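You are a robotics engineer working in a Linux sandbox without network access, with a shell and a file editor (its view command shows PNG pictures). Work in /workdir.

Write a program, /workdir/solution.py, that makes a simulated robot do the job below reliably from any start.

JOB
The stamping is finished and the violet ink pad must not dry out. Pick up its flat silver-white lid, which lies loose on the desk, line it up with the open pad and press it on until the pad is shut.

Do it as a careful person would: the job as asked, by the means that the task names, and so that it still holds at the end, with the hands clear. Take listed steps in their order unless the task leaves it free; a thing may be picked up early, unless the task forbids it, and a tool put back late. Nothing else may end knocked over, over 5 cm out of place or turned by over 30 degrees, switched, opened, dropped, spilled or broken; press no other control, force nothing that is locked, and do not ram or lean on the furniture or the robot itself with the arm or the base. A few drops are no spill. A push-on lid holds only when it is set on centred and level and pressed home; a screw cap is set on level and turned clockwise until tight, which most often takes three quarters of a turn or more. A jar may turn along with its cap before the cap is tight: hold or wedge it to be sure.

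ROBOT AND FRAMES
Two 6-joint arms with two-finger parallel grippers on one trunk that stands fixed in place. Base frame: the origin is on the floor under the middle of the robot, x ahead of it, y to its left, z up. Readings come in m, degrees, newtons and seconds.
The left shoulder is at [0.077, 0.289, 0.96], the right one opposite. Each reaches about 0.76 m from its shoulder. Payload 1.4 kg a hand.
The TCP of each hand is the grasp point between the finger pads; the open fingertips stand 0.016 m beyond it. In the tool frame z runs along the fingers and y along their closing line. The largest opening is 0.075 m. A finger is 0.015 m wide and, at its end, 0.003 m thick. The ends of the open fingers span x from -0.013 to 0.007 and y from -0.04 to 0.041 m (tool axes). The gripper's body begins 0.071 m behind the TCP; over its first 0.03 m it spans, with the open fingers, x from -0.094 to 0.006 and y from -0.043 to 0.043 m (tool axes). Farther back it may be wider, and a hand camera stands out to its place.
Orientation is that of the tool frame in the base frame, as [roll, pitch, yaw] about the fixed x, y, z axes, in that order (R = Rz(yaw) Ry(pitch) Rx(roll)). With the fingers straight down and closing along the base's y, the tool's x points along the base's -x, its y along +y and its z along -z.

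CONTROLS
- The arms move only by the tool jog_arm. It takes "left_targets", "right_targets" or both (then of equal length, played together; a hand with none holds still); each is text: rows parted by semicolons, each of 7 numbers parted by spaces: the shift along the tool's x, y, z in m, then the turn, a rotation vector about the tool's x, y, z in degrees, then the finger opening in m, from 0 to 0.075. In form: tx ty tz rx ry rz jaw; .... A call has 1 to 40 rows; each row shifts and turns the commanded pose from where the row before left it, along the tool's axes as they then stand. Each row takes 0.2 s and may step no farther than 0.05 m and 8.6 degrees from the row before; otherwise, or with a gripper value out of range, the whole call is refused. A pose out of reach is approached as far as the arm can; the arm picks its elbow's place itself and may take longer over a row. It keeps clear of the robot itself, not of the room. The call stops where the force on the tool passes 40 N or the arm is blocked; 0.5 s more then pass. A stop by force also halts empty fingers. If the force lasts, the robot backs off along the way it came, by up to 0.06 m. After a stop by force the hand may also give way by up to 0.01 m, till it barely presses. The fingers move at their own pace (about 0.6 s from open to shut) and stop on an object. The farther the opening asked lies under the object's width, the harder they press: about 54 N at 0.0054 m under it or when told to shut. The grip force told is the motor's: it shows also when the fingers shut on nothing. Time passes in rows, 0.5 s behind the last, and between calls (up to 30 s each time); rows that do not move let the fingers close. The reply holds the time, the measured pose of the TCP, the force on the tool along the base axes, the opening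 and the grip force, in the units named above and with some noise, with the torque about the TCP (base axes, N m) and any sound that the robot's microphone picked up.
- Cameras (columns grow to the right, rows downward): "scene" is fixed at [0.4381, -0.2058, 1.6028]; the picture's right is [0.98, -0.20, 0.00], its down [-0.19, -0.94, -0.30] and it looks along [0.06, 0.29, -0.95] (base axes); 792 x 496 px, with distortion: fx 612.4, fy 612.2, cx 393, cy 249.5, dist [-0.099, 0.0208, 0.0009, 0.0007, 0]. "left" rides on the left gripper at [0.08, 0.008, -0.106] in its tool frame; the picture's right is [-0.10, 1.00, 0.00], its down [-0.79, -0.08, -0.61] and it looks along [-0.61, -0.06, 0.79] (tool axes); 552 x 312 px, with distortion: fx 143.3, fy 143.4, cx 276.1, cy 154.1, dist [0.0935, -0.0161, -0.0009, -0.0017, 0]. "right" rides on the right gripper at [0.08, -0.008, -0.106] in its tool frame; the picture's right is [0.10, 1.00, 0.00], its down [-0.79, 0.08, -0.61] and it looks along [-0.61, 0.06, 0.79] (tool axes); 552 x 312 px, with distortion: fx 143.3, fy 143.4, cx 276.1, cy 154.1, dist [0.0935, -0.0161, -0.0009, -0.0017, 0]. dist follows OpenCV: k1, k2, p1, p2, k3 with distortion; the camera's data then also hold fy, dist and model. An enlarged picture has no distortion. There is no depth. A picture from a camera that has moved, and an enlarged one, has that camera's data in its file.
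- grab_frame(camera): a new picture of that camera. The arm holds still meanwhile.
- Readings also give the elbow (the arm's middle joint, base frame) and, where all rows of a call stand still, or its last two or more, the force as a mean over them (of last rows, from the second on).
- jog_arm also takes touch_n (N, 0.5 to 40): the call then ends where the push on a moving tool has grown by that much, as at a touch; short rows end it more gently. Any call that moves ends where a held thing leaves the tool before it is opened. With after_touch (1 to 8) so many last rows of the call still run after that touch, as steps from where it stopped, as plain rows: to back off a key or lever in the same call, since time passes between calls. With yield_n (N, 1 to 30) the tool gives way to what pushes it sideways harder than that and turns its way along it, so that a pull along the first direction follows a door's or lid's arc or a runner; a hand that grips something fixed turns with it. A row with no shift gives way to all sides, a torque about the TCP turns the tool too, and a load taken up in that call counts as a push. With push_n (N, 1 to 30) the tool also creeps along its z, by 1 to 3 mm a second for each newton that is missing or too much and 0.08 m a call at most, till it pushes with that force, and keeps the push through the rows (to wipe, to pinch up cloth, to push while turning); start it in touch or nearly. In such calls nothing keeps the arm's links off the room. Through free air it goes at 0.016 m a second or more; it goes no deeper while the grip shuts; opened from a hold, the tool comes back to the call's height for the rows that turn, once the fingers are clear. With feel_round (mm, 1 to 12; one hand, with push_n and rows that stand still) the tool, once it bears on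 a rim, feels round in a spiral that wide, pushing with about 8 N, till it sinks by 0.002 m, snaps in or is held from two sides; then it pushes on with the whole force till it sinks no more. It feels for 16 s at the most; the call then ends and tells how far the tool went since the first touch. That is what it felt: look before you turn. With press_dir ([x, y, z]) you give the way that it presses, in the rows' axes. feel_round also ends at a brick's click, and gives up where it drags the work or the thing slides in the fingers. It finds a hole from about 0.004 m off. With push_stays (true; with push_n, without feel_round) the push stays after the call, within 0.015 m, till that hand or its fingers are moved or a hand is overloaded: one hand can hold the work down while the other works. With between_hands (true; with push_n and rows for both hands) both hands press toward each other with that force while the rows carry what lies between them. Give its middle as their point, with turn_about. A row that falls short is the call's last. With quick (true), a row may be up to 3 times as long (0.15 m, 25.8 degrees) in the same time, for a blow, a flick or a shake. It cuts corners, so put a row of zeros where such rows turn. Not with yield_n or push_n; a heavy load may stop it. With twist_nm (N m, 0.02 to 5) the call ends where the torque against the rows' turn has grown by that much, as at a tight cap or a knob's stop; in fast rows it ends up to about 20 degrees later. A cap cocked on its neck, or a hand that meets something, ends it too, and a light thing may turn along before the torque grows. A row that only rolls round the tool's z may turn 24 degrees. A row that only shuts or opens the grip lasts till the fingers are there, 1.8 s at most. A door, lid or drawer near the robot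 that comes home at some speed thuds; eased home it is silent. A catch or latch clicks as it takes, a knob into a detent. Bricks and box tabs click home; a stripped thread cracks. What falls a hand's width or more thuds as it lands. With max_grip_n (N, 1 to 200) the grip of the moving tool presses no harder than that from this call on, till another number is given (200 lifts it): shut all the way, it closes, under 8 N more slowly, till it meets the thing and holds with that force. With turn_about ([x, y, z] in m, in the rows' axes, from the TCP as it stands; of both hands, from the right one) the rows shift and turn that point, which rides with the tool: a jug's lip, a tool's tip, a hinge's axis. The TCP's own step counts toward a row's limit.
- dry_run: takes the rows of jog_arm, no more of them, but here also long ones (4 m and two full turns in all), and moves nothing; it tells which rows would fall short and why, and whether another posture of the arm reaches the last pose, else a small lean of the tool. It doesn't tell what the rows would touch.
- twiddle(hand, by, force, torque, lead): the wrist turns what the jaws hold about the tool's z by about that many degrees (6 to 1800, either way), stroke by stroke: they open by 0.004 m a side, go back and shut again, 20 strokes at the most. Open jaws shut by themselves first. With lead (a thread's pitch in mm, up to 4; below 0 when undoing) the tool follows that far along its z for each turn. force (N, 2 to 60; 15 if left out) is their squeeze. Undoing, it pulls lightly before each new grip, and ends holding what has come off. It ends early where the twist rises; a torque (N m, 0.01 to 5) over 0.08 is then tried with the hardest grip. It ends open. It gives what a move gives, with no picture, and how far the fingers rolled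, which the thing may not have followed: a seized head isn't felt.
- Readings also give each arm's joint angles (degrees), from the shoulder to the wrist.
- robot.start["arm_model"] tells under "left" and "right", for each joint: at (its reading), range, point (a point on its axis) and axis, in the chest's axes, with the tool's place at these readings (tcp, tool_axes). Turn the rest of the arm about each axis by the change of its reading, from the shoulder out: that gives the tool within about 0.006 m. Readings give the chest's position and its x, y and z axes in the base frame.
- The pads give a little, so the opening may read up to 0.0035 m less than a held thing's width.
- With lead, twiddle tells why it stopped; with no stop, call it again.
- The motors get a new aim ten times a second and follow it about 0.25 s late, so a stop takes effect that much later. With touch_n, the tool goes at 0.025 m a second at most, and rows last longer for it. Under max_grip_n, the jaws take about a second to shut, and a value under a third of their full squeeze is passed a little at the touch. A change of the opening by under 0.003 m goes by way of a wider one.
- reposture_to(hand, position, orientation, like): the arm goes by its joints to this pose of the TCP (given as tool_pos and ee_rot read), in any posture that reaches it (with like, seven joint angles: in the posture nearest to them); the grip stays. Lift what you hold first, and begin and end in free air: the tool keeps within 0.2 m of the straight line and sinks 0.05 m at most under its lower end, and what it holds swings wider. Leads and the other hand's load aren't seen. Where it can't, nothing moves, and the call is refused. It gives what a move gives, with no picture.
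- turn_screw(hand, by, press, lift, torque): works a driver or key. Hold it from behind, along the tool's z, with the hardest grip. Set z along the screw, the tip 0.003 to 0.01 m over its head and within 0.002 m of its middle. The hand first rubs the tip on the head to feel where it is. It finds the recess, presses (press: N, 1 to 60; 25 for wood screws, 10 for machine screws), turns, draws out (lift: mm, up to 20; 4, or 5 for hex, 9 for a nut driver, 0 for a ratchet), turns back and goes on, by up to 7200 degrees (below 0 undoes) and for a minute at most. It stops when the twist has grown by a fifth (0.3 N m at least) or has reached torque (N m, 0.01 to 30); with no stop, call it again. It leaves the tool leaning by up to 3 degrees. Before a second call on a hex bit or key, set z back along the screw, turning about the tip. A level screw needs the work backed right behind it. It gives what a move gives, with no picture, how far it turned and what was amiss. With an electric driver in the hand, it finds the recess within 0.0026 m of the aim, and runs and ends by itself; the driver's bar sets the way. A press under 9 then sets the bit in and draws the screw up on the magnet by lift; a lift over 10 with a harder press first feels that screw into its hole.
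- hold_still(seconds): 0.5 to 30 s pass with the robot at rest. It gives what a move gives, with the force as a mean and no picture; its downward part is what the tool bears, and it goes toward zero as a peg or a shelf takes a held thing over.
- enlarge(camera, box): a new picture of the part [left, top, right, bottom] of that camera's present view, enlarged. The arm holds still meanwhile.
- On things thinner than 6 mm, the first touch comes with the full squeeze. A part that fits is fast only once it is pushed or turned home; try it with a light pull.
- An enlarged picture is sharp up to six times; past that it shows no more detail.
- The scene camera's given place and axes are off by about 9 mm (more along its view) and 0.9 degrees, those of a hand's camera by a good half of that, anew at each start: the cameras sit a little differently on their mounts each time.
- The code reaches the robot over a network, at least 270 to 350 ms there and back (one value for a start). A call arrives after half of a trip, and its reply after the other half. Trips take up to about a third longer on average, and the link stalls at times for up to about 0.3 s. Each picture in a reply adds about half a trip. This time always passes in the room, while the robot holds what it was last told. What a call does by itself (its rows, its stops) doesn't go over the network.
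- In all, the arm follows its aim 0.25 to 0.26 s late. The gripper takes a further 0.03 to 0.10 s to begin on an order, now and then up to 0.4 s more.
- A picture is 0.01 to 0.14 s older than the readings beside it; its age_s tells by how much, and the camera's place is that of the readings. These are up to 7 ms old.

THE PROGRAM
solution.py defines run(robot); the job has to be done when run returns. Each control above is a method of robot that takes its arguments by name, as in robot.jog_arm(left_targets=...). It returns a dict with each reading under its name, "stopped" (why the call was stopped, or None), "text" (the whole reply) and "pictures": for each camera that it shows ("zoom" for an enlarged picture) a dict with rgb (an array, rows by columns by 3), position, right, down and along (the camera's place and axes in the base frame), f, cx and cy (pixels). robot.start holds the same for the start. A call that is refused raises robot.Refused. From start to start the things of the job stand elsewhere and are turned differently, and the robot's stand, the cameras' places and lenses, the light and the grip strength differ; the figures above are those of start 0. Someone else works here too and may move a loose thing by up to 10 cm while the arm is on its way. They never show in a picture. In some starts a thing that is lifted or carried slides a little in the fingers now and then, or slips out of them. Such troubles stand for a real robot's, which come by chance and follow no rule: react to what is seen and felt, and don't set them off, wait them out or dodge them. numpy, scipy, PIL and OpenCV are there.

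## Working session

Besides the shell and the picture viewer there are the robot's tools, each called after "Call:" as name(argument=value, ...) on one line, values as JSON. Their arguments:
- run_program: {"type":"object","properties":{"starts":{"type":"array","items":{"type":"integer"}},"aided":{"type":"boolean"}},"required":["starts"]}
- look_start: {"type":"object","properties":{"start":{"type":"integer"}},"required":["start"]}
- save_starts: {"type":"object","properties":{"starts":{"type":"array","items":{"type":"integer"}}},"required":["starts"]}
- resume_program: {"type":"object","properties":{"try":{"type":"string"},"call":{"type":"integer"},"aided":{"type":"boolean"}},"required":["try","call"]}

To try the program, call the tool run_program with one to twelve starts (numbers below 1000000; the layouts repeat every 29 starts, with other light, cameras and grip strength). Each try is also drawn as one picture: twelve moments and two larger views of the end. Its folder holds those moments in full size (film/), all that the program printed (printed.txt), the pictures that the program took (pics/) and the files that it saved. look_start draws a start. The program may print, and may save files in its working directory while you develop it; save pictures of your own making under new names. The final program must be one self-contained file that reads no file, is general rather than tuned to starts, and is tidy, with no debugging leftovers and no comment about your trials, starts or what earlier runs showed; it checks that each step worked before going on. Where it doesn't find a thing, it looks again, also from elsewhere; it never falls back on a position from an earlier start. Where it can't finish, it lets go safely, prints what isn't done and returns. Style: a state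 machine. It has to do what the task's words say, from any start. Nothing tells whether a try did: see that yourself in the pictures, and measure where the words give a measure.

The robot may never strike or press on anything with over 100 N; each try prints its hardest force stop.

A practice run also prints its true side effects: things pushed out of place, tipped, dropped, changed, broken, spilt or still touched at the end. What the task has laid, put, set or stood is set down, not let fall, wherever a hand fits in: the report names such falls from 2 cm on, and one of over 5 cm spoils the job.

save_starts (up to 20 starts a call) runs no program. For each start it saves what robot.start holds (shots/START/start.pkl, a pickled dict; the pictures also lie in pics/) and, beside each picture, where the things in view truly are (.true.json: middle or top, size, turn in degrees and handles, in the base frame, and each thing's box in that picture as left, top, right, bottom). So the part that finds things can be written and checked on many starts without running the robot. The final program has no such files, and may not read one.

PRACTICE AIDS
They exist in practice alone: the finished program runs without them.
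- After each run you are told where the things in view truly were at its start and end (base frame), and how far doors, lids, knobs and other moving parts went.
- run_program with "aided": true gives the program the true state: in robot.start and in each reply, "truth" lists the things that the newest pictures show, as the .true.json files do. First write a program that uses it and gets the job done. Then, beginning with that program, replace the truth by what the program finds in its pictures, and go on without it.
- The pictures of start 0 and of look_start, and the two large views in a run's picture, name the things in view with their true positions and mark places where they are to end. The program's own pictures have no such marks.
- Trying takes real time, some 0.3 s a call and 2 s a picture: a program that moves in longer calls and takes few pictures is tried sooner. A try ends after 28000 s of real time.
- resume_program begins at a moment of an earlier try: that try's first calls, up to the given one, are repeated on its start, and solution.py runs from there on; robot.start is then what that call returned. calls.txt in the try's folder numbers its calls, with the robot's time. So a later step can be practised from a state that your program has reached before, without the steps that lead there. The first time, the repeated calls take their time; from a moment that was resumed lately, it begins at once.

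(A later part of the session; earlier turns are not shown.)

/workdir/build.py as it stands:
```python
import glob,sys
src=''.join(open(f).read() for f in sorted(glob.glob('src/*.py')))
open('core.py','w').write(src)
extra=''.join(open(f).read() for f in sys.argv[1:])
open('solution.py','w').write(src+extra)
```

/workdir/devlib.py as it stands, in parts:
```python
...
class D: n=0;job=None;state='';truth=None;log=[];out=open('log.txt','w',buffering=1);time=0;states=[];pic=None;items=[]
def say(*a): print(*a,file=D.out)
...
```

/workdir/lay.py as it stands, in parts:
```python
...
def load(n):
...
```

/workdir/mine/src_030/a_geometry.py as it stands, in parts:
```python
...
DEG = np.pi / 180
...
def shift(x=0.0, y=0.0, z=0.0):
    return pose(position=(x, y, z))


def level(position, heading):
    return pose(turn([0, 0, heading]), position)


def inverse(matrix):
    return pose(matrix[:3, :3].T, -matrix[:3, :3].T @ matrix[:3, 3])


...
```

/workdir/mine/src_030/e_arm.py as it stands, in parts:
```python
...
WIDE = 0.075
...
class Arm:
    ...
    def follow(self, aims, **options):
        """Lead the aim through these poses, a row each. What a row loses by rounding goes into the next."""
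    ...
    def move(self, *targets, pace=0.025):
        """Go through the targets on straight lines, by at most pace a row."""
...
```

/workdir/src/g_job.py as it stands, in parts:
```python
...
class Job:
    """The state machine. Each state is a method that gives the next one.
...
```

```bash
cd /workdir && cat > mkfault.py <<'EOF'
import sys,pickle
plan=dict(a.split('=') for a in sys.argv[1:])
table=[]
for s,f in plan.items():
    d=pickle.load(open(f'shots/{s}/start.pkl','rb'));table.append((list(d['left_tool_pos'])+list(d['right_tool_pos']),f))
open('fault.py','w').write('\nFAULTS=%r\n'%table+'''
D.fault=None
def fire(name):
    if D.fault==name:
        D.fault=None;say('   FAULT',name);D.states.append('[[%s]]'%name);return True
def lose(j):
    a=j.arm
    a.opening=WIDE;a.follow([a.aim]*3)
    a.move(shift(z=0.012)@a.aim)
    a.opening=0.0;a.follow([a.aim]*5)
_hover=Job.hover
def hover(self,place,doubt):
    low=place[2,3]<0.02
    a=self.arm
    def over(x,y,z,yaw): a.move(self.pad@level((x,y,z),yaw*DEG)@inverse(self.held),pace=0.01)
    if not low and fire('high'): over(0.004,0.003,0.03,2);lose(self)
    if low and fire('low'): over(-0.004,0,0.018,0);lose(self)
    if not low and fire('side'): over(0,0.03,0.03,12);lose(self)
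    if not low and fire('end'): over(-0.05,0.01,0.03,-10);lose(self)
    if not low and fire('cross'): over(-0.02,-0.02,0.03,35);lose(self)
    if not low and fire('edge'): over(-0.01,-0.056,0.03,0);lose(self)
    if low and fire('padlow'): self.pad=self.pad@level((-0.03,0.055,0),18*DEG)
    if low and fire('padsmall'): self.pad=self.pad@level((-0.006,0.009,0),5*DEG)
    return _hover(self,place,doubt)
Job.hover=hover
_fly=Job.fly
def fly(self,place):
    if fire('desk'): lose(self)
    return _fly(self,place)
Job.fly=fly
_carry=Job.carry
def carry(self):
    if fire('padcarry'): self.pad=self.pad@level((-0.05,-0.08,0),-25*DEG)
    if fire('padcarry2'): self.pad=self.pad@level((-0.09,0.03,0),25*DEG)
    return _carry(self)
Job.carry=carry
_straddle=Job.straddle
def straddle(self,part,place):
    if fire('lid'): place=place@level((0.03,0.06,0),20*DEG)
    if fire('lidsmall'): place=place@level((0.01,0.016,0),8*DEG)
    return _straddle(self,part,place)
Job.straddle=straddle
_seat2=Job.seat
def seat(self):
    if fire('padseat'): self.pad=self.pad@level((-0.01,0.02,0),8*DEG)
    return _seat2(self)
Job.seat=seat
_run=run
def run(robot):
    k=np.r_[robot.start['left_tool_pos'],robot.start['right_tool_pos']]
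    D.fault=min(FAULTS,key=lambda f:abs(k-f[0]).sum())[1]
    _run(robot)
''')
EOF
python3 mkfault.py 1=high 2=low 5=side 6=end 8=cross 9=edge 7=desk 13=padcarry 23=padlow 22=lid 11=padseat 14=lidsmall && python3 build.py devlib.py fault.py && python3 -c "import solution"
```

```text
(no output)
```

Call:
run_program(starts=[1,2,5,6,8,9,7,13,23,22,11,14], aided=true)

```text
start 1: the program ran to its end; ended at 269 s after 139 calls; force stops 0; side effects: none; picture: runs/031_start1/film.png
truly, at the start (base frame, m): violet ink pad middle [0.412, -0.052, 0.766], turned -120.0 degrees; lid of the violet ink pad middle [0.48, 0.08, 0.766], turned -90.0 degrees; teal smile stamp middle [0.503, -0.123, 0.782], turned -90.0 degrees; cover of the teal stamp middle [0.503, -0.123, 0.763], turned -90.0 degrees; pink wink stamp middle [0.538, -0.115, 0.782], turned -50.0 degrees; cover of the pink stamp middle [0.538, -0.115, 0.763], turned -50.0 degrees; cream heart stamp middle [0.571, -0.109, 0.782], turned -100.0 degrees; half stamped sheet middle [0.523, -0.241, 0.76], its own corners [[0.363, -0.155, 0.76], [0.389, -0.364, 0.76], [0.684, -0.327, 0.76], [0.658, -0.119, 0.761]], 100% lying open; cover of the cream stamp middle [0.571, -0.109, 0.763], turned -100.0 degrees
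truly, at the end (base frame, m): violet ink pad middle [0.41, -0.051, 0.766], turned -121.0 degrees; lid of the violet ink pad middle [0.409, -0.053, 0.77], turned -121.0 degrees; half stamped sheet middle [0.523, -0.241, 0.76], its own corners [[0.363, -0.155, 0.76], [0.389, -0.364, 0.76], [0.684, -0.327, 0.76], [0.658, -0.119, 0.761]], 100% lying open; teal smile stamp middle [0.503, -0.123, 0.782], turned -90.0 degrees; cover of the teal stamp middle [0.503, -0.123, 0.763], turned -90.0 degrees; pink wink stamp middle [0.538, -0.115, 0.782], turned -50.0 degrees; cover of the pink stamp middle [0.538, -0.115, 0.763], turned -50.0 degrees
The pad is shut.
SP (shut left t30 a-5 h-30 s0.45) AG carry align [[high]] <the lid is not in the hand> recover SP (relay left t30 a-5 h-31 s0.46) AG put_back SP (shut left t30 a-5 h-31 s0.45) AG CAS <snap> release withdraw t=269

start 2: the program ran to its end; ended at 293 s after 142 calls; force stops 0; side effects: none; picture: runs/031_start2/film.png
truly, at the start (base frame, m): violet ink pad middle [0.493, -0.014, 0.766], turned 87.0 degrees; lid of the violet ink pad middle [0.48, 0.08, 0.766], turned -90.0 degrees; teal smile stamp middle [0.503, -0.123, 0.782], turned -90.0 degrees; cover of the teal stamp middle [0.503, -0.123, 0.763], turned -90.0 degrees; pink wink stamp middle [0.538, -0.115, 0.782], turned -50.0 degrees; cover of the pink stamp middle [0.538, -0.115, 0.763], turned -50.0 degrees; half stamped sheet middle [0.523, -0.241, 0.76], its own corners [[0.363, -0.155, 0.76], [0.389, -0.364, 0.76], [0.684, -0.327, 0.76], [0.658, -0.119, 0.761]], 100% lying open; cream heart stamp middle [0.571, -0.109, 0.782], turned -100.0 degrees; cover of the cream stamp middle [0.571, -0.109, 0.763], turned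 -100.0 degrees
truly, at the end (base frame, m): violet ink pad middle [0.487, -0.011, 0.766], turned 87.0 degrees; half stamped sheet middle [0.523, -0.241, 0.76], its own corners [[0.363, -0.155, 0.76], [0.389, -0.364, 0.76], [0.684, -0.327, 0.76], [0.658, -0.119, 0.761]], 100% lying open; teal smile stamp middle [0.503, -0.123, 0.782], turned -90.0 degrees; cover of the teal stamp middle [0.503, -0.123, 0.763], turned -90.0 degrees; pink wink stamp middle [0.538, -0.115, 0.782], turned -50.0 degrees; cover of the pink stamp middle [0.538, -0.115, 0.763], turned -50.0 degrees
The pad is shut.
SP (shut left t33 a-5 h-2 s0.44) AG carry align [[low]] <the lid is not in the hand> recover SP (relay left t30 a-5 h-2 s0.46) AG put_back SP (shut left t30 a-5 h-2 s0.46) AG CAS <snap> release withdraw t=292

start 5: the program ran to its end; ended at 286 s after 145 calls; force stops 0; side effects: none; picture: runs/031_start5/film.png
truly, at the start (base frame, m): violet ink pad middle [0.607, -0.078, 0.766], turned 94.0 degrees; teal smile stamp middle [0.553, -0.173, 0.782], turned -90.0 degrees; lid of the violet ink pad middle [0.53, 0.03, 0.766], turned -90.0 degrees; cover of the teal stamp middle [0.553, -0.173, 0.763], turned -90.0 degrees; pink wink stamp middle [0.588, -0.165, 0.782], turned -50.0 degrees; cover of the pink stamp middle [0.588, -0.165, 0.763], turned -50.0 degrees; cream heart stamp middle [0.621, -0.159, 0.782], turned -100.0 degrees; half stamped sheet middle [0.573, -0.291, 0.76], its own corners [[0.413, -0.205, 0.76], [0.439, -0.414, 0.76], [0.734, -0.377, 0.76], [0.708, -0.169, 0.761]], 100% lying open
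truly, at the end (base frame, m): violet ink pad middle [0.608, -0.079, 0.766], turned 95.0 degrees; teal smile stamp middle [0.553, -0.173, 0.782], turned -90.0 degrees; cover of the teal stamp middle [0.553, -0.173, 0.763], turned -90.0 degrees; half stamped sheet middle [0.573, -0.291, 0.76], its own corners [[0.413, -0.205, 0.76], [0.439, -0.414, 0.76], [0.734, -0.377, 0.76], [0.708, -0.169, 0.761]], 100% lying open
The pad is shut.
SP (shut right t33 a-5 h5 s0.44) AG carry align [[side]] <the lid is not in the hand> recover SP (relay right t36 a-5 h11 s0.42) AG put_back SP (shut right t36 a-5 h5 s0.42) AG CAS <snap> release withdraw t=286

start 6: the program ran to its end; ended at 267 s after 135 calls; force stops 0; side effects: none; picture: runs/031_start6/film.png
truly, at the start (base frame, m): violet ink pad middle [0.57, -0.017, 0.766], turned -105.0 degrees; teal smile stamp middle [0.553, -0.123, 0.782], turned -90.0 degrees; cover of the teal stamp middle [0.553, -0.123, 0.763], turned -90.0 degrees; lid of the violet ink pad middle [0.53, 0.08, 0.766], turned -90.0 degrees; pink wink stamp middle [0.588, -0.115, 0.782], turned -50.0 degrees; half stamped sheet middle [0.573, -0.241, 0.76], its own corners [[0.413, -0.155, 0.76], [0.439, -0.364, 0.76], [0.734, -0.327, 0.76], [0.708, -0.119, 0.761]], 100% lying open; cover of the pink stamp middle [0.588, -0.115, 0.763], turned -50.0 degrees; cream heart stamp middle [0.621, -0.109, 0.782], turned -100.0 degrees
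truly, at the end (base frame, m): violet ink pad middle [0.571, -0.016, 0.766], turned -105.0 degrees; half stamped sheet middle [0.573, -0.241, 0.76], its own corners [[0.413, -0.155, 0.76], [0.439, -0.364, 0.76], [0.734, -0.327, 0.76], [0.708, -0.119, 0.761]], 100% lying open; teal smile stamp middle [0.553, -0.123, 0.782], turned -90.0 degrees
The pad is shut.
SP (shut left t42 a-5 h-15 s0.37) AG carry align [[end]] <the lid is not in the hand> recover SP (relay left t30 a-5 h-25 s0.46) AG put_back SP (shut left t39 a-5 h-15 s0.39) AG CAS <snap> release withdraw t=267

start 8: the program ran to its end; ended at 248 s after 124 calls; force stops 0; side effects: none; picture: runs/031_start8/film.png
truly, at the start (base frame, m): violet ink pad middle [0.413, -0.049, 0.766], turned 60.0 degrees; lid of the violet ink pad middle [0.48, 0.08, 0.766], turned -90.0 degrees; teal smile stamp middle [0.503, -0.123, 0.782], turned -90.0 degrees; cover of the teal stamp middle [0.503, -0.123, 0.763], turned -90.0 degrees; pink wink stamp middle [0.538, -0.115, 0.782], turned -50.0 degrees; cover of the pink stamp middle [0.538, -0.115, 0.763], turned -50.0 degrees; cream heart stamp middle [0.571, -0.109, 0.782], turned -100.0 degrees; half stamped sheet middle [0.523, -0.241, 0.76], its own corners [[0.363, -0.155, 0.76], [0.389, -0.364, 0.76], [0.684, -0.327, 0.76], [0.658, -0.119, 0.761]], 100% lying open; cover of the cream stamp middle [0.571, -0.109, 0.763], turned -100.0 degrees
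truly, at the end (base frame, m): violet ink pad middle [0.417, -0.053, 0.766], turned 60.0 degrees; lid of the violet ink pad middle [0.418, -0.051, 0.77], turned -120.0 degrees; half stamped sheet middle [0.523, -0.241, 0.76], its own corners [[0.363, -0.155, 0.76], [0.389, -0.364, 0.76], [0.684, -0.327, 0.76], [0.658, -0.119, 0.761]], 100% lying open; teal smile stamp middle [0.503, -0.123, 0.782], turned -90.0 degrees; cover of the teal stamp middle [0.503, -0.123, 0.763], turned -90.0 degrees; pink wink stamp middle [0.538, -0.115, 0.782], turned -50.0 degrees; cover of the pink stamp middle [0.538, -0.115, 0.763], turned -50.0 degrees
The pad is shut.
SP (shut left t30 a-5 h-30 s0.45) AG carry align [[cross]] <the lid is not in the hand> recover SP (relay left t30 a-5 h-0 s0.46) AG put_back SP (shut left t30 a-5 h-30 s0.45) AG CAS <snap> release withdraw t=248

start 9: the program ran to its end; ended at 251 s after 128 calls; force stops 0; side effects: none; picture: runs/031_start9/film.png
truly, at the start (base frame, m): violet ink pad middle [0.491, 0.008, 0.766], turned 49.0 degrees; lid of the violet ink pad middle [0.53, 0.13, 0.766], turned -90.0 degrees; teal smile stamp middle [0.553, -0.073, 0.782], turned -90.0 degrees; cover of the teal stamp middle [0.553, -0.073, 0.763], turned -90.0 degrees; pink wink stamp middle [0.588, -0.065, 0.782], turned -50.0 degrees; cover of the pink stamp middle [0.588, -0.065, 0.763], turned -50.0 degrees; half stamped sheet middle [0.573, -0.191, 0.76], its own corners [[0.413, -0.105, 0.76], [0.439, -0.314, 0.76], [0.734, -0.277, 0.76], [0.708, -0.069, 0.761]], 100% lying open; cream heart stamp middle [0.621, -0.059, 0.782], turned -100.0 degrees; cover of the cream stamp middle [0.621, -0.059, 0.763], turned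 -100.0 degrees
truly, at the end (base frame, m): violet ink pad middle [0.495, 0.007, 0.766], turned 49.0 degrees; lid of the violet ink pad middle [0.496, 0.009, 0.77], turned -132.0 degrees
The pad is shut.
SP (shut left t30 a-5 h-42 s0.45) AG carry align [[edge]] <the lid is not in the hand> recover SP (relay left t30 a-5 h-46 s0.46) AG put_back SP (shut left t30 a-5 h-42 s0.45) AG CAS <snap> release withdraw t=251

start 7: the program ran to its end; ended at 168 s after 87 calls; force stops 0; side effects: none; picture: runs/031_start7/film.png
truly, at the start (base frame, m): violet ink pad middle [0.418, -0.048, 0.766], turned 28.0 degrees; teal smile stamp middle [0.503, -0.123, 0.782], turned -90.0 degrees; pink wink stamp middle [0.538, -0.115, 0.782], turned -50.0 degrees; lid of the violet ink pad middle [0.48, 0.08, 0.766], turned -90.0 degrees; cream heart stamp middle [0.571, -0.109, 0.782], turned -100.0 degrees; half stamped sheet middle [0.523, -0.241, 0.76], its own corners [[0.363, -0.155, 0.76], [0.389, -0.364, 0.76], [0.684, -0.327, 0.76], [0.658, -0.119, 0.761]], 100% lying open
truly, at the end (base frame, m): violet ink pad middle [0.42, -0.052, 0.766], turned 28.0 degrees; lid of the violet ink pad middle [0.422, -0.051, 0.77], turned -152.0 degrees; half stamped sheet middle [0.523, -0.241, 0.76], its own corners [[0.363, -0.155, 0.76], [0.389, -0.364, 0.76], [0.684, -0.327, 0.76], [0.658, -0.119, 0.761]], 100% lying open; teal smile stamp middle [0.503, -0.123, 0.782], turned -90.0 degrees; cover of the teal stamp middle [0.503, -0.123, 0.763], turned -90.0 degrees; pink wink stamp middle [0.538, -0.115, 0.782], turned -50.0 degrees; cover of the pink stamp middle [0.538, -0.115, 0.763], turned -50.0 degrees
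The pad is shut.
SP (shut left t30 a-5 h-62 s0.44) AG carry [[desk]] <the lid is not in the hand> recover SP (shut left t30 a-5 h-62 s0.44) AG CAS <snap> release withdraw t=168

start 13: the program ran to its end; ended at 110 s after 57 calls; force stops 0; side effects: none; picture: runs/031_start13/film.png
truly, at the start (base frame, m): violet ink pad middle [0.473, -0.007, 0.766], turned -167.0 degrees; lid of the violet ink pad middle [0.53, 0.13, 0.766], turned -90.0 degrees; teal smile stamp middle [0.553, -0.073, 0.782], turned -90.0 degrees; cover of the teal stamp middle [0.553, -0.073, 0.763], turned -90.0 degrees; pink wink stamp middle [0.588, -0.065, 0.782], turned -50.0 degrees; cover of the pink stamp middle [0.588, -0.065, 0.763], turned -50.0 degrees; half stamped sheet middle [0.573, -0.191, 0.76], its own corners [[0.413, -0.105, 0.76], [0.439, -0.314, 0.76], [0.734, -0.277, 0.76], [0.708, -0.069, 0.761]], 100% lying open; cream heart stamp middle [0.621, -0.059, 0.782], turned -100.0 degrees; cover of the cream stamp middle [0.621, -0.059, 0.763], turned -100.0 degrees
truly, at the end (base frame, m): violet ink pad middle [0.479, -0.011, 0.766], turned -168.0 degrees; lid of the violet ink pad middle [0.476, -0.012, 0.77], turned -168.0 degrees
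The pad is shut.
SP (shut left t30 a-5 h-77 s0.44) AG [[padcarry]] carry CAS <snap> release withdraw t=110

start 23: the program ran to its end; ended at 141 s after 72 calls; force stops 0; side effects: none; picture: runs/031_start23/film.png
truly, at the start (base frame, m): violet ink pad middle [0.431, -0.07, 0.766], turned -173.0 degrees; lid of the violet ink pad middle [0.53, 0.03, 0.766], turned -90.0 degrees; teal smile stamp middle [0.553, -0.173, 0.782], turned -90.0 degrees; cover of the teal stamp middle [0.553, -0.173, 0.763], turned -90.0 degrees; pink wink stamp middle [0.588, -0.165, 0.782], turned -50.0 degrees; cover of the pink stamp middle [0.588, -0.165, 0.763], turned -50.0 degrees; half stamped sheet middle [0.573, -0.291, 0.76], its own corners [[0.413, -0.205, 0.76], [0.439, -0.414, 0.76], [0.734, -0.377, 0.76], [0.708, -0.169, 0.761]], 100% lying open; cream heart stamp middle [0.621, -0.159, 0.782], turned -100.0 degrees; cover of the cream stamp middle [0.621, -0.159, 0.763], turned -100.0 degrees
truly, at the end (base frame, m): violet ink pad middle [0.431, -0.071, 0.766], turned -172.0 degrees; lid of the violet ink pad middle [0.429, -0.071, 0.77], turned -172.0 degrees; teal smile stamp middle [0.553, -0.173, 0.782], turned -90.0 degrees; cover of the teal stamp middle [0.553, -0.173, 0.763], turned -90.0 degrees; half stamped sheet middle [0.573, -0.291, 0.76], its own corners [[0.413, -0.205, 0.76], [0.439, -0.414, 0.76], [0.734, -0.377, 0.76], [0.708, -0.169, 0.761]], 100% lying open
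The pad is shut.
SP (shut left t33 a-5 h-83 s0.41) AG carry align [[padlow]] carry CAS <snap> release withdraw t=140

start 22: the program ran to its end; ended at 173 s after 84 calls; force stops 0; side effects: none; picture: runs/031_start22/film.png
truly, at the start (base frame, m): violet ink pad middle [0.572, -0.029, 0.766], turned 100.0 degrees; lid of the violet ink pad middle [0.58, 0.08, 0.766], turned -90.0 degrees; teal smile stamp middle [0.603, -0.123, 0.782], turned -90.0 degrees; cover of the teal stamp middle [0.603, -0.123, 0.763], turned -90.0 degrees; pink wink stamp middle [0.638, -0.115, 0.782], turned -50.0 degrees; cover of the pink stamp middle [0.638, -0.115, 0.763], turned -50.0 degrees; half stamped sheet middle [0.623, -0.241, 0.76], its own corners [[0.463, -0.155, 0.76], [0.489, -0.364, 0.76], [0.784, -0.327, 0.76], [0.758, -0.119, 0.761]], 100% lying open; cream heart stamp middle [0.671, -0.109, 0.782], turned -100.0 degrees; cover of the cream stamp middle [0.671, -0.109, 0.763], turned -100.0 degrees
truly, at the end (base frame, m): violet ink pad middle [0.572, -0.027, 0.766], turned 97.0 degrees
The pad is shut.
SP (relay left t36 a-5 h0 s0.42) AG [[lid]] <the lid is not where it was> recover SP (shut left t42 a-30 h10 s0.14) AG CAS <snap> release withdraw t=173

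start 11: the program ran to its end; ended at 147 s after 72 calls; force stops 0; side effects: none; picture: runs/031_start11/film.png
truly, at the start (base frame, m): violet ink pad middle [0.504, -0.02, 0.766], turned 77.0 degrees; lid of the violet ink pad middle [0.48, 0.08, 0.766], turned -90.0 degrees; teal smile stamp middle [0.503, -0.123, 0.782], turned -90.0 degrees; pink wink stamp middle [0.538, -0.115, 0.782], turned -50.0 degrees; cream heart stamp middle [0.571, -0.109, 0.782], turned -100.0 degrees; half stamped sheet middle [0.523, -0.241, 0.76], its own corners [[0.363, -0.155, 0.76], [0.389, -0.364, 0.76], [0.684, -0.327, 0.76], [0.658, -0.119, 0.761]], 100% lying open
truly, at the end (base frame, m): violet ink pad middle [0.499, -0.016, 0.766], turned 76.0 degrees; half stamped sheet middle [0.523, -0.241, 0.76], its own corners [[0.363, -0.155, 0.76], [0.389, -0.364, 0.76], [0.684, -0.327, 0.76], [0.658, -0.119, 0.761]], 100% lying open; teal smile stamp middle [0.503, -0.123, 0.782], turned -90.0 degrees; cover of the teal stamp middle [0.503, -0.123, 0.763], turned -90.0 degrees; pink wink stamp middle [0.538, -0.115, 0.782], turned -50.0 degrees; cover of the pink stamp middle [0.538, -0.115, 0.763], turned -50.0 degrees
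The pad is shut.
SP (shut left t30 a-5 h-13 s0.46) AG carry align [[padseat]] seat CAS <snap> release withdraw t=147

start 14: the program ran to its end; ended at 259 s after 135 calls; force stops 0; side effects: none; picture: runs/031_start14/film.png
truly, at the start (base frame, m): violet ink pad middle [0.539, -0.027, 0.766], turned -50.0 degrees; teal smile stamp middle [0.503, -0.123, 0.782], turned -90.0 degrees; cover of the teal stamp middle [0.503, -0.123, 0.763], turned -90.0 degrees; pink wink stamp middle [0.538, -0.115, 0.782], turned -50.0 degrees; half stamped sheet middle [0.523, -0.241, 0.76], its own corners [[0.363, -0.155, 0.76], [0.389, -0.364, 0.76], [0.684, -0.327, 0.76], [0.658, -0.119, 0.761]], 100% lying open; cream heart stamp middle [0.571, -0.109, 0.782], turned -100.0 degrees; lid of the violet ink pad middle [0.48, 0.08, 0.766], turned -90.0 degrees
truly, at the end (base frame, m): violet ink pad middle [0.545, -0.024, 0.766], turned -49.0 degrees; half stamped sheet middle [0.523, -0.241, 0.76], its own corners [[0.363, -0.155, 0.76], [0.389, -0.364, 0.76], [0.684, -0.327, 0.76], [0.658, -0.119, 0.761]], 100% lying open; teal smile stamp middle [0.503, -0.123, 0.782], turned -90.0 degrees; cover of the teal stamp middle [0.503, -0.123, 0.763], turned -90.0 degrees; pink wink stamp middle [0.538, -0.115, 0.782], turned -50.0 degrees; cover of the pink stamp middle [0.538, -0.115, 0.763], turned -50.0 degrees
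The pad is shut.
SP (shut right t30 a-18 h41 s0.38) AG [[lidsmall]] grasp <the lid is not where it was> recover SP (shut right t30 a-30 h41 s0.12) AG <the lid is not where it was> recover put_back SP (shut right t27 a-18 h41 s0.34) AG CAS <snap> release withdraw t=259
```

```bash
cd /workdir && cut -c1-200 runs/031_start14/log.txt | grep -v trail | head -90; ls runs/031_start14 | head -5
```

```text
SURVEY t=0
   1 lid [468.8 80.3 733.2 -0.1 0.9 -0.3] s0.91 n267  vio(539 -27 766 y40 t0) lid(480 80 766 y0 t0)
   2 pad [529.8 -29.4 732.0 1.3 -0.5 40.6] s0.82 n98  vio(539 -27 766 y40 t0) lid(480 80 766 y0 t0)
PLAN t=4
   PLAN shut right t30 a-18 h41 s0.38
APPROACH t=17
   CAL True [-2.0 -7.2 10.7 -0.1 0.1 0.3]
   3 pad [544.6 -21.3 766.9 -0.2 -2.5 38.0] s0.82 n102  vio(539 -27 766 y40 t0) lid(480 80 766 y0 t0)
   4 pad [544.6 -21.4 767.1 -0.3 -2.5 38.0] s0.82 n102  vio(539 -27 766 y40 t0) lid(480 80 766 y0 t0)
   5 lid [484.9 94.6 768.1 2.6 -2.2 -2.7] s0.79 n242 tip [-37.7 -7.1 79.6 27.7] vio(539 -27 766 y40 t0) lid(480 80 766 y0 t0)
   6 lid [485.1 94.6 768.1 2.8 -2.3 -2.6] s0.77 n242 tip [-37.8 -6.9 79.6 27.6] vio(539 -27 766 y40 t0) lid(480 80 766 y0 t0)
GRASP t=30
   FAULT lidsmall
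   7 lid [487.5 107.7 762.5 3.9 -4.2 4.9] s0.18 n204 tip [-4.3 9.1 73.4 29.1] vio(539 -27 766 y40 t0) lid(480 80 766 y0 t0)
   7 lid [483.4 93.4 764.8 2.8 -2.8 -2.7] s0.80 n168 tip [-3.2 20.7 70.4 30.2] vio(539 -27 766 y40 t0) lid(480 80 766 y0 t0)
   8 lid [482.2 91.6 765.9 2.9 -2.3 -2.7] s0.66 n241 tip [-15.3 4.0 35.4 30.8] vio(539 -27 766 y40 t0) lid(480 80 766 y0 t0)
   9 lid [481.4 90.7 766.7 2.5 -2.7 -2.8] s0.61 n241 tip [-17.2 1.6 10.4 29.5] vio(539 -27 766 y40 t0) lid(480 80 766 y0 t0)
   10 lid [481.6 90.6 766.2 2.9 -2.9 -2.3] s0.60 n241 tip [-18.2 0.6 9.6 29.8] vio(539 -27 766 y40 t0) lid(480 80 766 y0 t0)
   11 lid [480.9 90.9 766.5 2.9 -2.7 -2.2] s0.60 n239 tip [-18.1 0.0 7.7 30.2] vio(539 -27 766 y40 t0) lid(480 80 766 y0 t0)
   FINGERS gap 58.3 room 37 F [-2.2 -2.0 0.2]
   12 lid [481.4 89.6 767.2 2.7 -3.0 -2.2] s0.61 n220 tip [-20.5 -0.3 5.6 29.7] 
   FINGERS gap 75.0 room 37 F [-2.0 -2.0 -0.9]
GRASP t=63
   13 lid [483.9 90.7 766.1 2.6 -2.2 -2.6] s0.74 n241 tip [-18.8 -0.2 52.9 30.5] vio(539 -27 766 y40 t0) lid(481 79 766 y0 t0)
   14 lid [483.0 90.4 765.8 2.7 -2.3 -2.6] s0.67 n241 tip [-16.1 2.9 37.7 30.2] vio(539 -27 766 y40 t0) lid(481 79 766 y0 t0)
   15 lid [482.3 89.7 766.1 2.7 -2.8 -2.2] s0.59 n241 tip [-16.4 0.9 11.1 29.7] vio(539 -27 766 y40 t0) lid(481 79 766 y0 t0)
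   16 lid [481.5 89.6 766.9 2.9 -2.9 -2.1] s0.55 n235 tip [-18.1 -1.1 4.2 29.8] vio(539 -27 766 y40 t0) lid(481 79 766 y0 t0)
   16 lid [481.5 89.6 766.9 2.9 -2.9 -2.1] s0.55 n235 tip [-18.2 -1.1 4.2 29.7] vio(539 -27 766 y40 t0) lid(481 79 766 y0 t0)
   UPSET the lid is not where it was
RECOVER t=77
   FINGERS gap 75.0 room 36 F [-3.3 -2.6 0.4]
SURVEY t=82
   17 lid [469.3 79.2 733.4 -0.2 0.9 -0.0] s0.91 n267 tip [-283.1 -360.3 244.8 1.2] vio(539 -27 766 y40 t0) lid(481 79 766 y0 t0)
   18 pad [529.8 -29.4 732.1 1.3 -0.5 40.6] s0.82 n98  vio(539 -27 766 y40 t0) lid(481 79 766 y0 t0)
PLAN t=89
   PLAN shut right t30 a-30 h41 s0.12
APPROACH t=89
   19 pad [545.0 -20.7 766.2 -0.3 -2.5 37.9] s0.80 n101  vio(539 -27 766 y40 t0) lid(481 79 766 y0 t0)
   20 pad [544.9 -20.9 766.4 -0.3 -2.5 38.0] s0.80 n101  vio(539 -27 766 y40 t0) lid(481 79 766 y0 t0)
   21 lid [484.1 93.1 766.4 2.6 -2.2 -2.3] s0.76 n242 tip [-48.4 -5.6 82.0 27.9] vio(539 -27 766 y40 t0) lid(481 79 766 y0 t0)
   22 lid [483.8 93.2 766.7 2.7 -2.1 -2.3] s0.75 n242 tip [-48.3 -5.5 81.6 28.0] vio(539 -27 766 y40 t0) lid(481 79 766 y0 t0)
GRASP t=112
   23 lid [483.7 90.9 765.9 2.7 -2.1 -2.5] s0.74 n242 tip [-28.2 4.5 61.4 29.9] vio(539 -27 766 y40 t0) lid(481 79 766 y0 t0)
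   24 lid [483.2 89.9 766.3 2.7 -2.4 -2.5] s0.62 n242 tip [-28.0 1.5 34.4 29.9] vio(539 -27 766 y40 t0) lid(481 79 766 y0 t0)
   25 lid [482.3 89.0 766.5 2.9 -2.9 -2.3] s0.60 n242 tip [-29.0 2.3 9.9 29.6] vio(539 -27 766 y40 t0) lid(481 79 766 y0 t0)
   26 lid [482.2 89.2 766.9 2.9 -2.9 -2.2] s0.58 n229 tip [-31.4 -0.9 4.5 29.7] vio(539 -27 766 y40 t0) lid(481 79 766 y0 t0)
   27 lid [481.4 88.0 766.7 2.6 -2.8 -1.6] s0.61 n242 tip [-27.8 2.7 12.7 30.4] vio(539 -27 766 y40 t0) lid(480 78 766 y1 t0)
   28 lid [482.2 88.1 766.5 2.6 -3.1 -1.6] s0.58 n242 tip [-31.1 -0.3 8.4 29.5] vio(539 -27 766 y40 t0) lid(480 78 766 y1 t0)
   FINGERS gap 58.3 room 41 F [-2.3 -4.3 1.0]
   29 lid [481.3 88.0 767.3 2.6 -2.8 -1.8] s0.63 n221 tip [-29.8 -0.2 6.9 29.9] 
   30 lid [476.7 80.9 792.2 1.3 -1.4 -1.8] s0.54 n220 tip [-29.5 -0.0 6.6 30.0] 
   30 lid [476.8 81.2 792.2 1.5 -1.4 -1.4] s0.55 n220 tip [-29.5 -0.1 6.7 30.0] 
   UPSET the lid is not where it was
RECOVER t=147
PUT_BACK t=150
   FINGERS gap 75.0 room 56 F [-1.0 -0.5 1.1]
SURVEY t=158
   31 lid [450.2 69.4 730.2 0.1 0.3 22.4] s0.88 n242 tip [-373.4 -223.8 249.1 0.6] vio(539 -27 766 y40 t0) lid(460 68 766 y23 t0)
   32 pad [530.0 -29.4 731.6 1.3 -0.6 40.6] s0.82 n98  vio(539 -27 766 y40 t0) lid(460 68 766 y23 t0)
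PLAN t=165
   PLAN shut right t27 a-18 h41 s0.34
APPROACH t=165
   33 pad [544.8 -20.0 765.5 -0.4 -2.7 38.0] s0.82 n101  vio(539 -27 766 y40 t0) lid(460 68 766 y23 t0)
   34 pad [544.7 -20.1 765.7 -0.4 -2.6 38.0] s0.82 n101  vio(539 -27 766 y40 t0) lid(460 68 766 y23 t0)
   35 lid [463.2 83.4 766.5 1.7 -2.5 20.2] s0.82 n242 tip [-37.1 -5.1 84.3 25.4] vio(539 -27 766 y40 t0) lid(460 68 766 y23 t0)
   36 lid [463.3 83.4 766.6 1.7 -2.5 20.2] s0.83 n242 tip [-37.1 -5.1 84.2 25.4] vio(539 -27 766 y40 t0) lid(460 68 766 y23 t0)
GRASP t=188
   37 lid [462.8 80.8 765.2 1.8 -2.5 20.0] s0.82 n241 tip [-13.0 3.6 59.4 27.0] vio(539 -27 766 y40 t0) lid(460 68 766 y23 t0)
   38 lid [461.8 79.8 765.6 1.8 -2.7 20.1] s0.76 n241 tip [-15.8 0.3 31.4 26.8] vio(539 -27 766 y40 t0) lid(460 68 766 y23 t0)
   39 lid [460.6 78.8 765.9 1.5 -2.8 19.8] s0.73 n241 tip [-16.7 0.6 9.8 26.7] vio(539 -27 766 y40 t0) lid(460 68 766 y23 t0)
   40 lid [460.6 78.9 766.0 1.6 -2.9 19.9] s0.73 n241 tip [-16.9 1.2 7.9 27.3] vio(539 -27 766 y40 t0) lid(460 68 766 y23 t0)
   FINGERS gap 58.3 room 51 F [-1.4 0.6 1.4]
   41 lid [460.0 79.9 766.6 1.7 -2.8 19.7] s0.73 n219 tip [-17.0 -0.1 7.0 27.3] 
   42 lid [452.9 73.2 793.3 0.7 -0.8 19.7] s0.73 n220 tip [-17.0 -0.1 7.0 27.3] 
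CARRY t=213
   43 lid [551.7 -12.2 812.2 -0.4 -3.2 37.9] s0.79 n220 tip [-17.2 -0.1 7.1 27.3] 
   44 pad [542.7 -21.1 764.4 -0.4 -2.5 37.7] s0.81 n54 WALL [14.6 1.0 46.7 -0.0 -0.7 0.2] T[13.6 1.4 48.0 1.0] 
ALIGN t=222
   45 lid [535.8 -25.6 793.5 -0.1 -1.3 37.7] s0.81 n216 tip [-17.3 -0.1 7.2 27.2] 
   45 pad [542.0 -19.6 764.8 -0.4 -2.5 38.0] s0.83 n32 WALL [-7.3 -0.9 30.0 0.3 1.2 -0.3] T[-7.4 -1.9 29.0 1.0] 
   46 lid [537.6 -21.1 789.0 -0.6 -2.0 38.0] s0.80 n216 tip [-17.2 -0.1 7.2 27.2] 
   46 pad [541.5 -19.2 764.9 -0.4 -2.5 38.0] s0.86 n32 WALL [-3.2 0.7 24.6 -0.1 0.5 0.0] T[-4.1 0.5 24.0 1.0] 
   47 lid [539.3 -19.7 791.7 -0.4 -2.4 37.9] s0.81 n216 tip [-17.3 -0.2 7.2 27.2] 
   47 pad [541.5 -19.3 765.0 -0.4 -2.5 37.9] s0.83 n34 WALL [-0.9 0.9 26.8 0.0 0.1 -0.0] T[-1.3 0.8 27.0 0.0] 
   48 lid [535.7 -24.4 782.9 -0.2 -4.8 37.9] s0.73 n219 tip [-17.3 -0.1 7.3 27.2] 
   48 pad [541.9 -19.1 765.5 -0.4 -2.4 37.9] s0.94 n26 WALL [-7.3 -0.4 15.8 0.2 -2.4 -0.1] T[-7.6 -0.5 18.0 2.0] 
SEAT t=238
   HEARD jog_arm snap
TRIAL tip7.3 | hov[-7.4 -0.5 17.7 0.2 -2.4 -0.1] T[-7.6 -0.5 18.0 2.0] F1 p0 | land[0.5 -0.7 5.1 -2.5] T[0.2 -0.5 6.0 2.0] F2 p1 | push[4.2 -1.3 5.5 -2.9] T[-0.5 0.1 6.0 3.0] F2 p5 | lev[5.7 -1.2 4.2 
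RELEASE t=248
calls.txt
d001.jpg
d002.jpg
d003.jpg
d004.jpg
```

View /workdir/runs/031_start14/film.png

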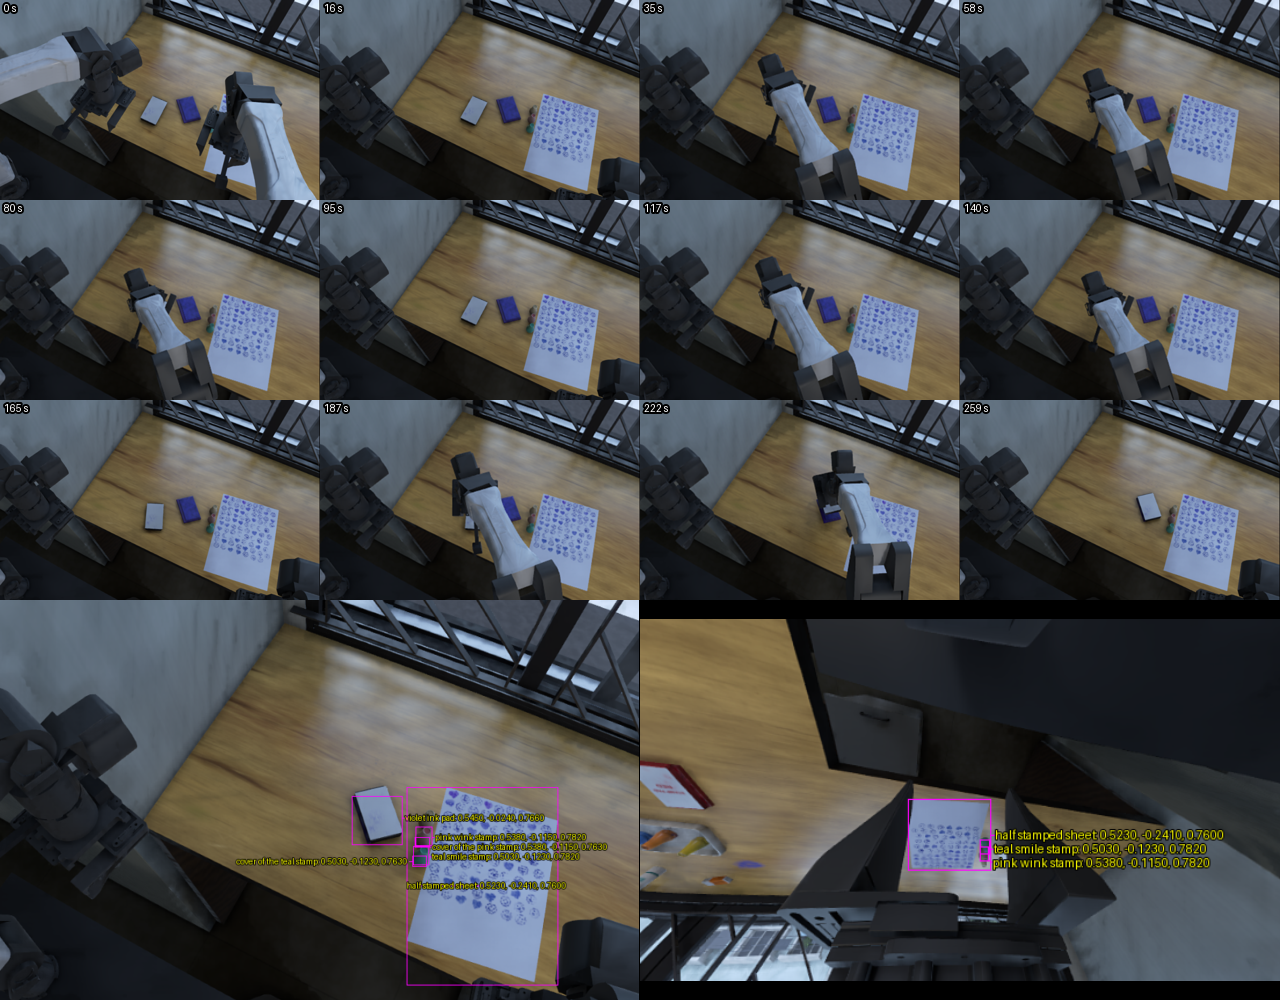

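```bash
cd /workdir && python3 - <<'EOF'
import cv2,numpy as np
ims=[cv2.imread('runs/031_start14/d%03d.jpg'%n) for n in (16,30,42,8)]
print([i.shape for i in ims])
ims=[cv2.resize(i,(700,int(700*i.shape[0]/i.shape[1]))) for i in ims]
h=max(i.shape[0] for i in ims)
ims=[np.pad(i,((0,h-i.shape[0]),(0,0),(0,0))) for i in ims]
cv2.imwrite('mine/m1.png',np.vstack([np.hstack(ims[:2]),np.hstack(ims[2:])]))
EOF
python3 - <<'EOF'
import re,glob,numpy as np
# support of lid fits in watch states, over recent runs
rows=[]
for d in sorted(glob.glob('/workdir/runs/0[23]*_start*')):
    if int(d.split('/')[-1][:3])<25: continue
    st='';v=[]
    try: L=open(d+'/log.txt').read().splitlines()
    except: continue
    for l in L:
        m=re.match(r'([A-Z_]+) t=',l)
        if m: st=m.group(1)
        m=re.match(r'\s+(\d+) lid .* s(\d\.\d+) n(\d+)',l)
        if m and st in('GRASP','CARRY','ALIGN','RELEASE','SEAT'): v.append(float(m.group(2)))
    if v: rows.append((d.split('/')[-1],np.round(np.sort(v)[:4],2),np.median(v)))
for r in sorted(rows,key=lambda r:r[1][0])[:24]: print(r)
EOF
```

```text
[(472, 828, 3), (472, 828, 3), (472, 828, 3), (472, 828, 3)]
('031_start22', array([0.03, 0.11, 0.64, 0.65]), np.float64(0.7))
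('031_start14', array([0.18, 0.54, 0.55, 0.55]), np.float64(0.66))
('031_start6', array([0.59, 0.6 , 0.6 , 0.62]), np.float64(0.69))
('026_start23', array([0.61, 0.67, 0.69, 0.69]), np.float64(0.72))
('030_start6', array([0.61, 0.61, 0.62, 0.63]), np.float64(0.66))
('025_start17', array([0.64, 0.67, 0.7 , 0.73]), np.float64(0.75))
('025_start44', array([0.64, 0.65, 0.67, 0.68]), np.float64(0.73))
('026_start44', array([0.64, 0.68, 0.68, 0.68]), np.float64(0.74))
('027_start22', array([0.65, 0.67, 0.68, 0.68]), np.float64(0.715))
('027_start7', array([0.65, 0.67, 0.67, 0.67]), np.float64(0.71))
('026_start46', array([0.66, 0.68, 0.68, 0.69]), np.float64(0.73))
('030_start22', array([0.67, 0.68, 0.68, 0.69]), np.float64(0.73))
('025_start23', array([0.68, 0.68, 0.69, 0.69]), np.float64(0.73))
('030_start23', array([0.68, 0.69, 0.71, 0.72]), np.float64(0.73))
('031_start23', array([0.68, 0.69, 0.7 , 0.7 ]), np.float64(0.74))
('031_start5', array([0.69, 0.7 , 0.71, 0.71]), np.float64(0.76))
('031_start8', array([0.69, 0.69, 0.7 , 0.71]), np.float64(0.8))
('027_start13', array([0.7 , 0.7 , 0.72, 0.73]), np.float64(0.74))
('027_start15', array([0.7 , 0.71, 0.72, 0.72]), np.float64(0.745))
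('030_start21', array([0.7 , 0.7 , 0.71, 0.71]), np.float64(0.72))
('031_start13', array([0.7 , 0.73, 0.74, 0.75]), np.float64(0.76))
('031_start7', array([0.7 , 0.72, 0.72, 0.74]), np.float64(0.76))
('026_start17', array([0.71, 0.73, 0.74, 0.74]), np.float64(0.765))
('027_start27', array([0.71, 0.71, 0.72, 0.73]), np.float64(0.76))
```

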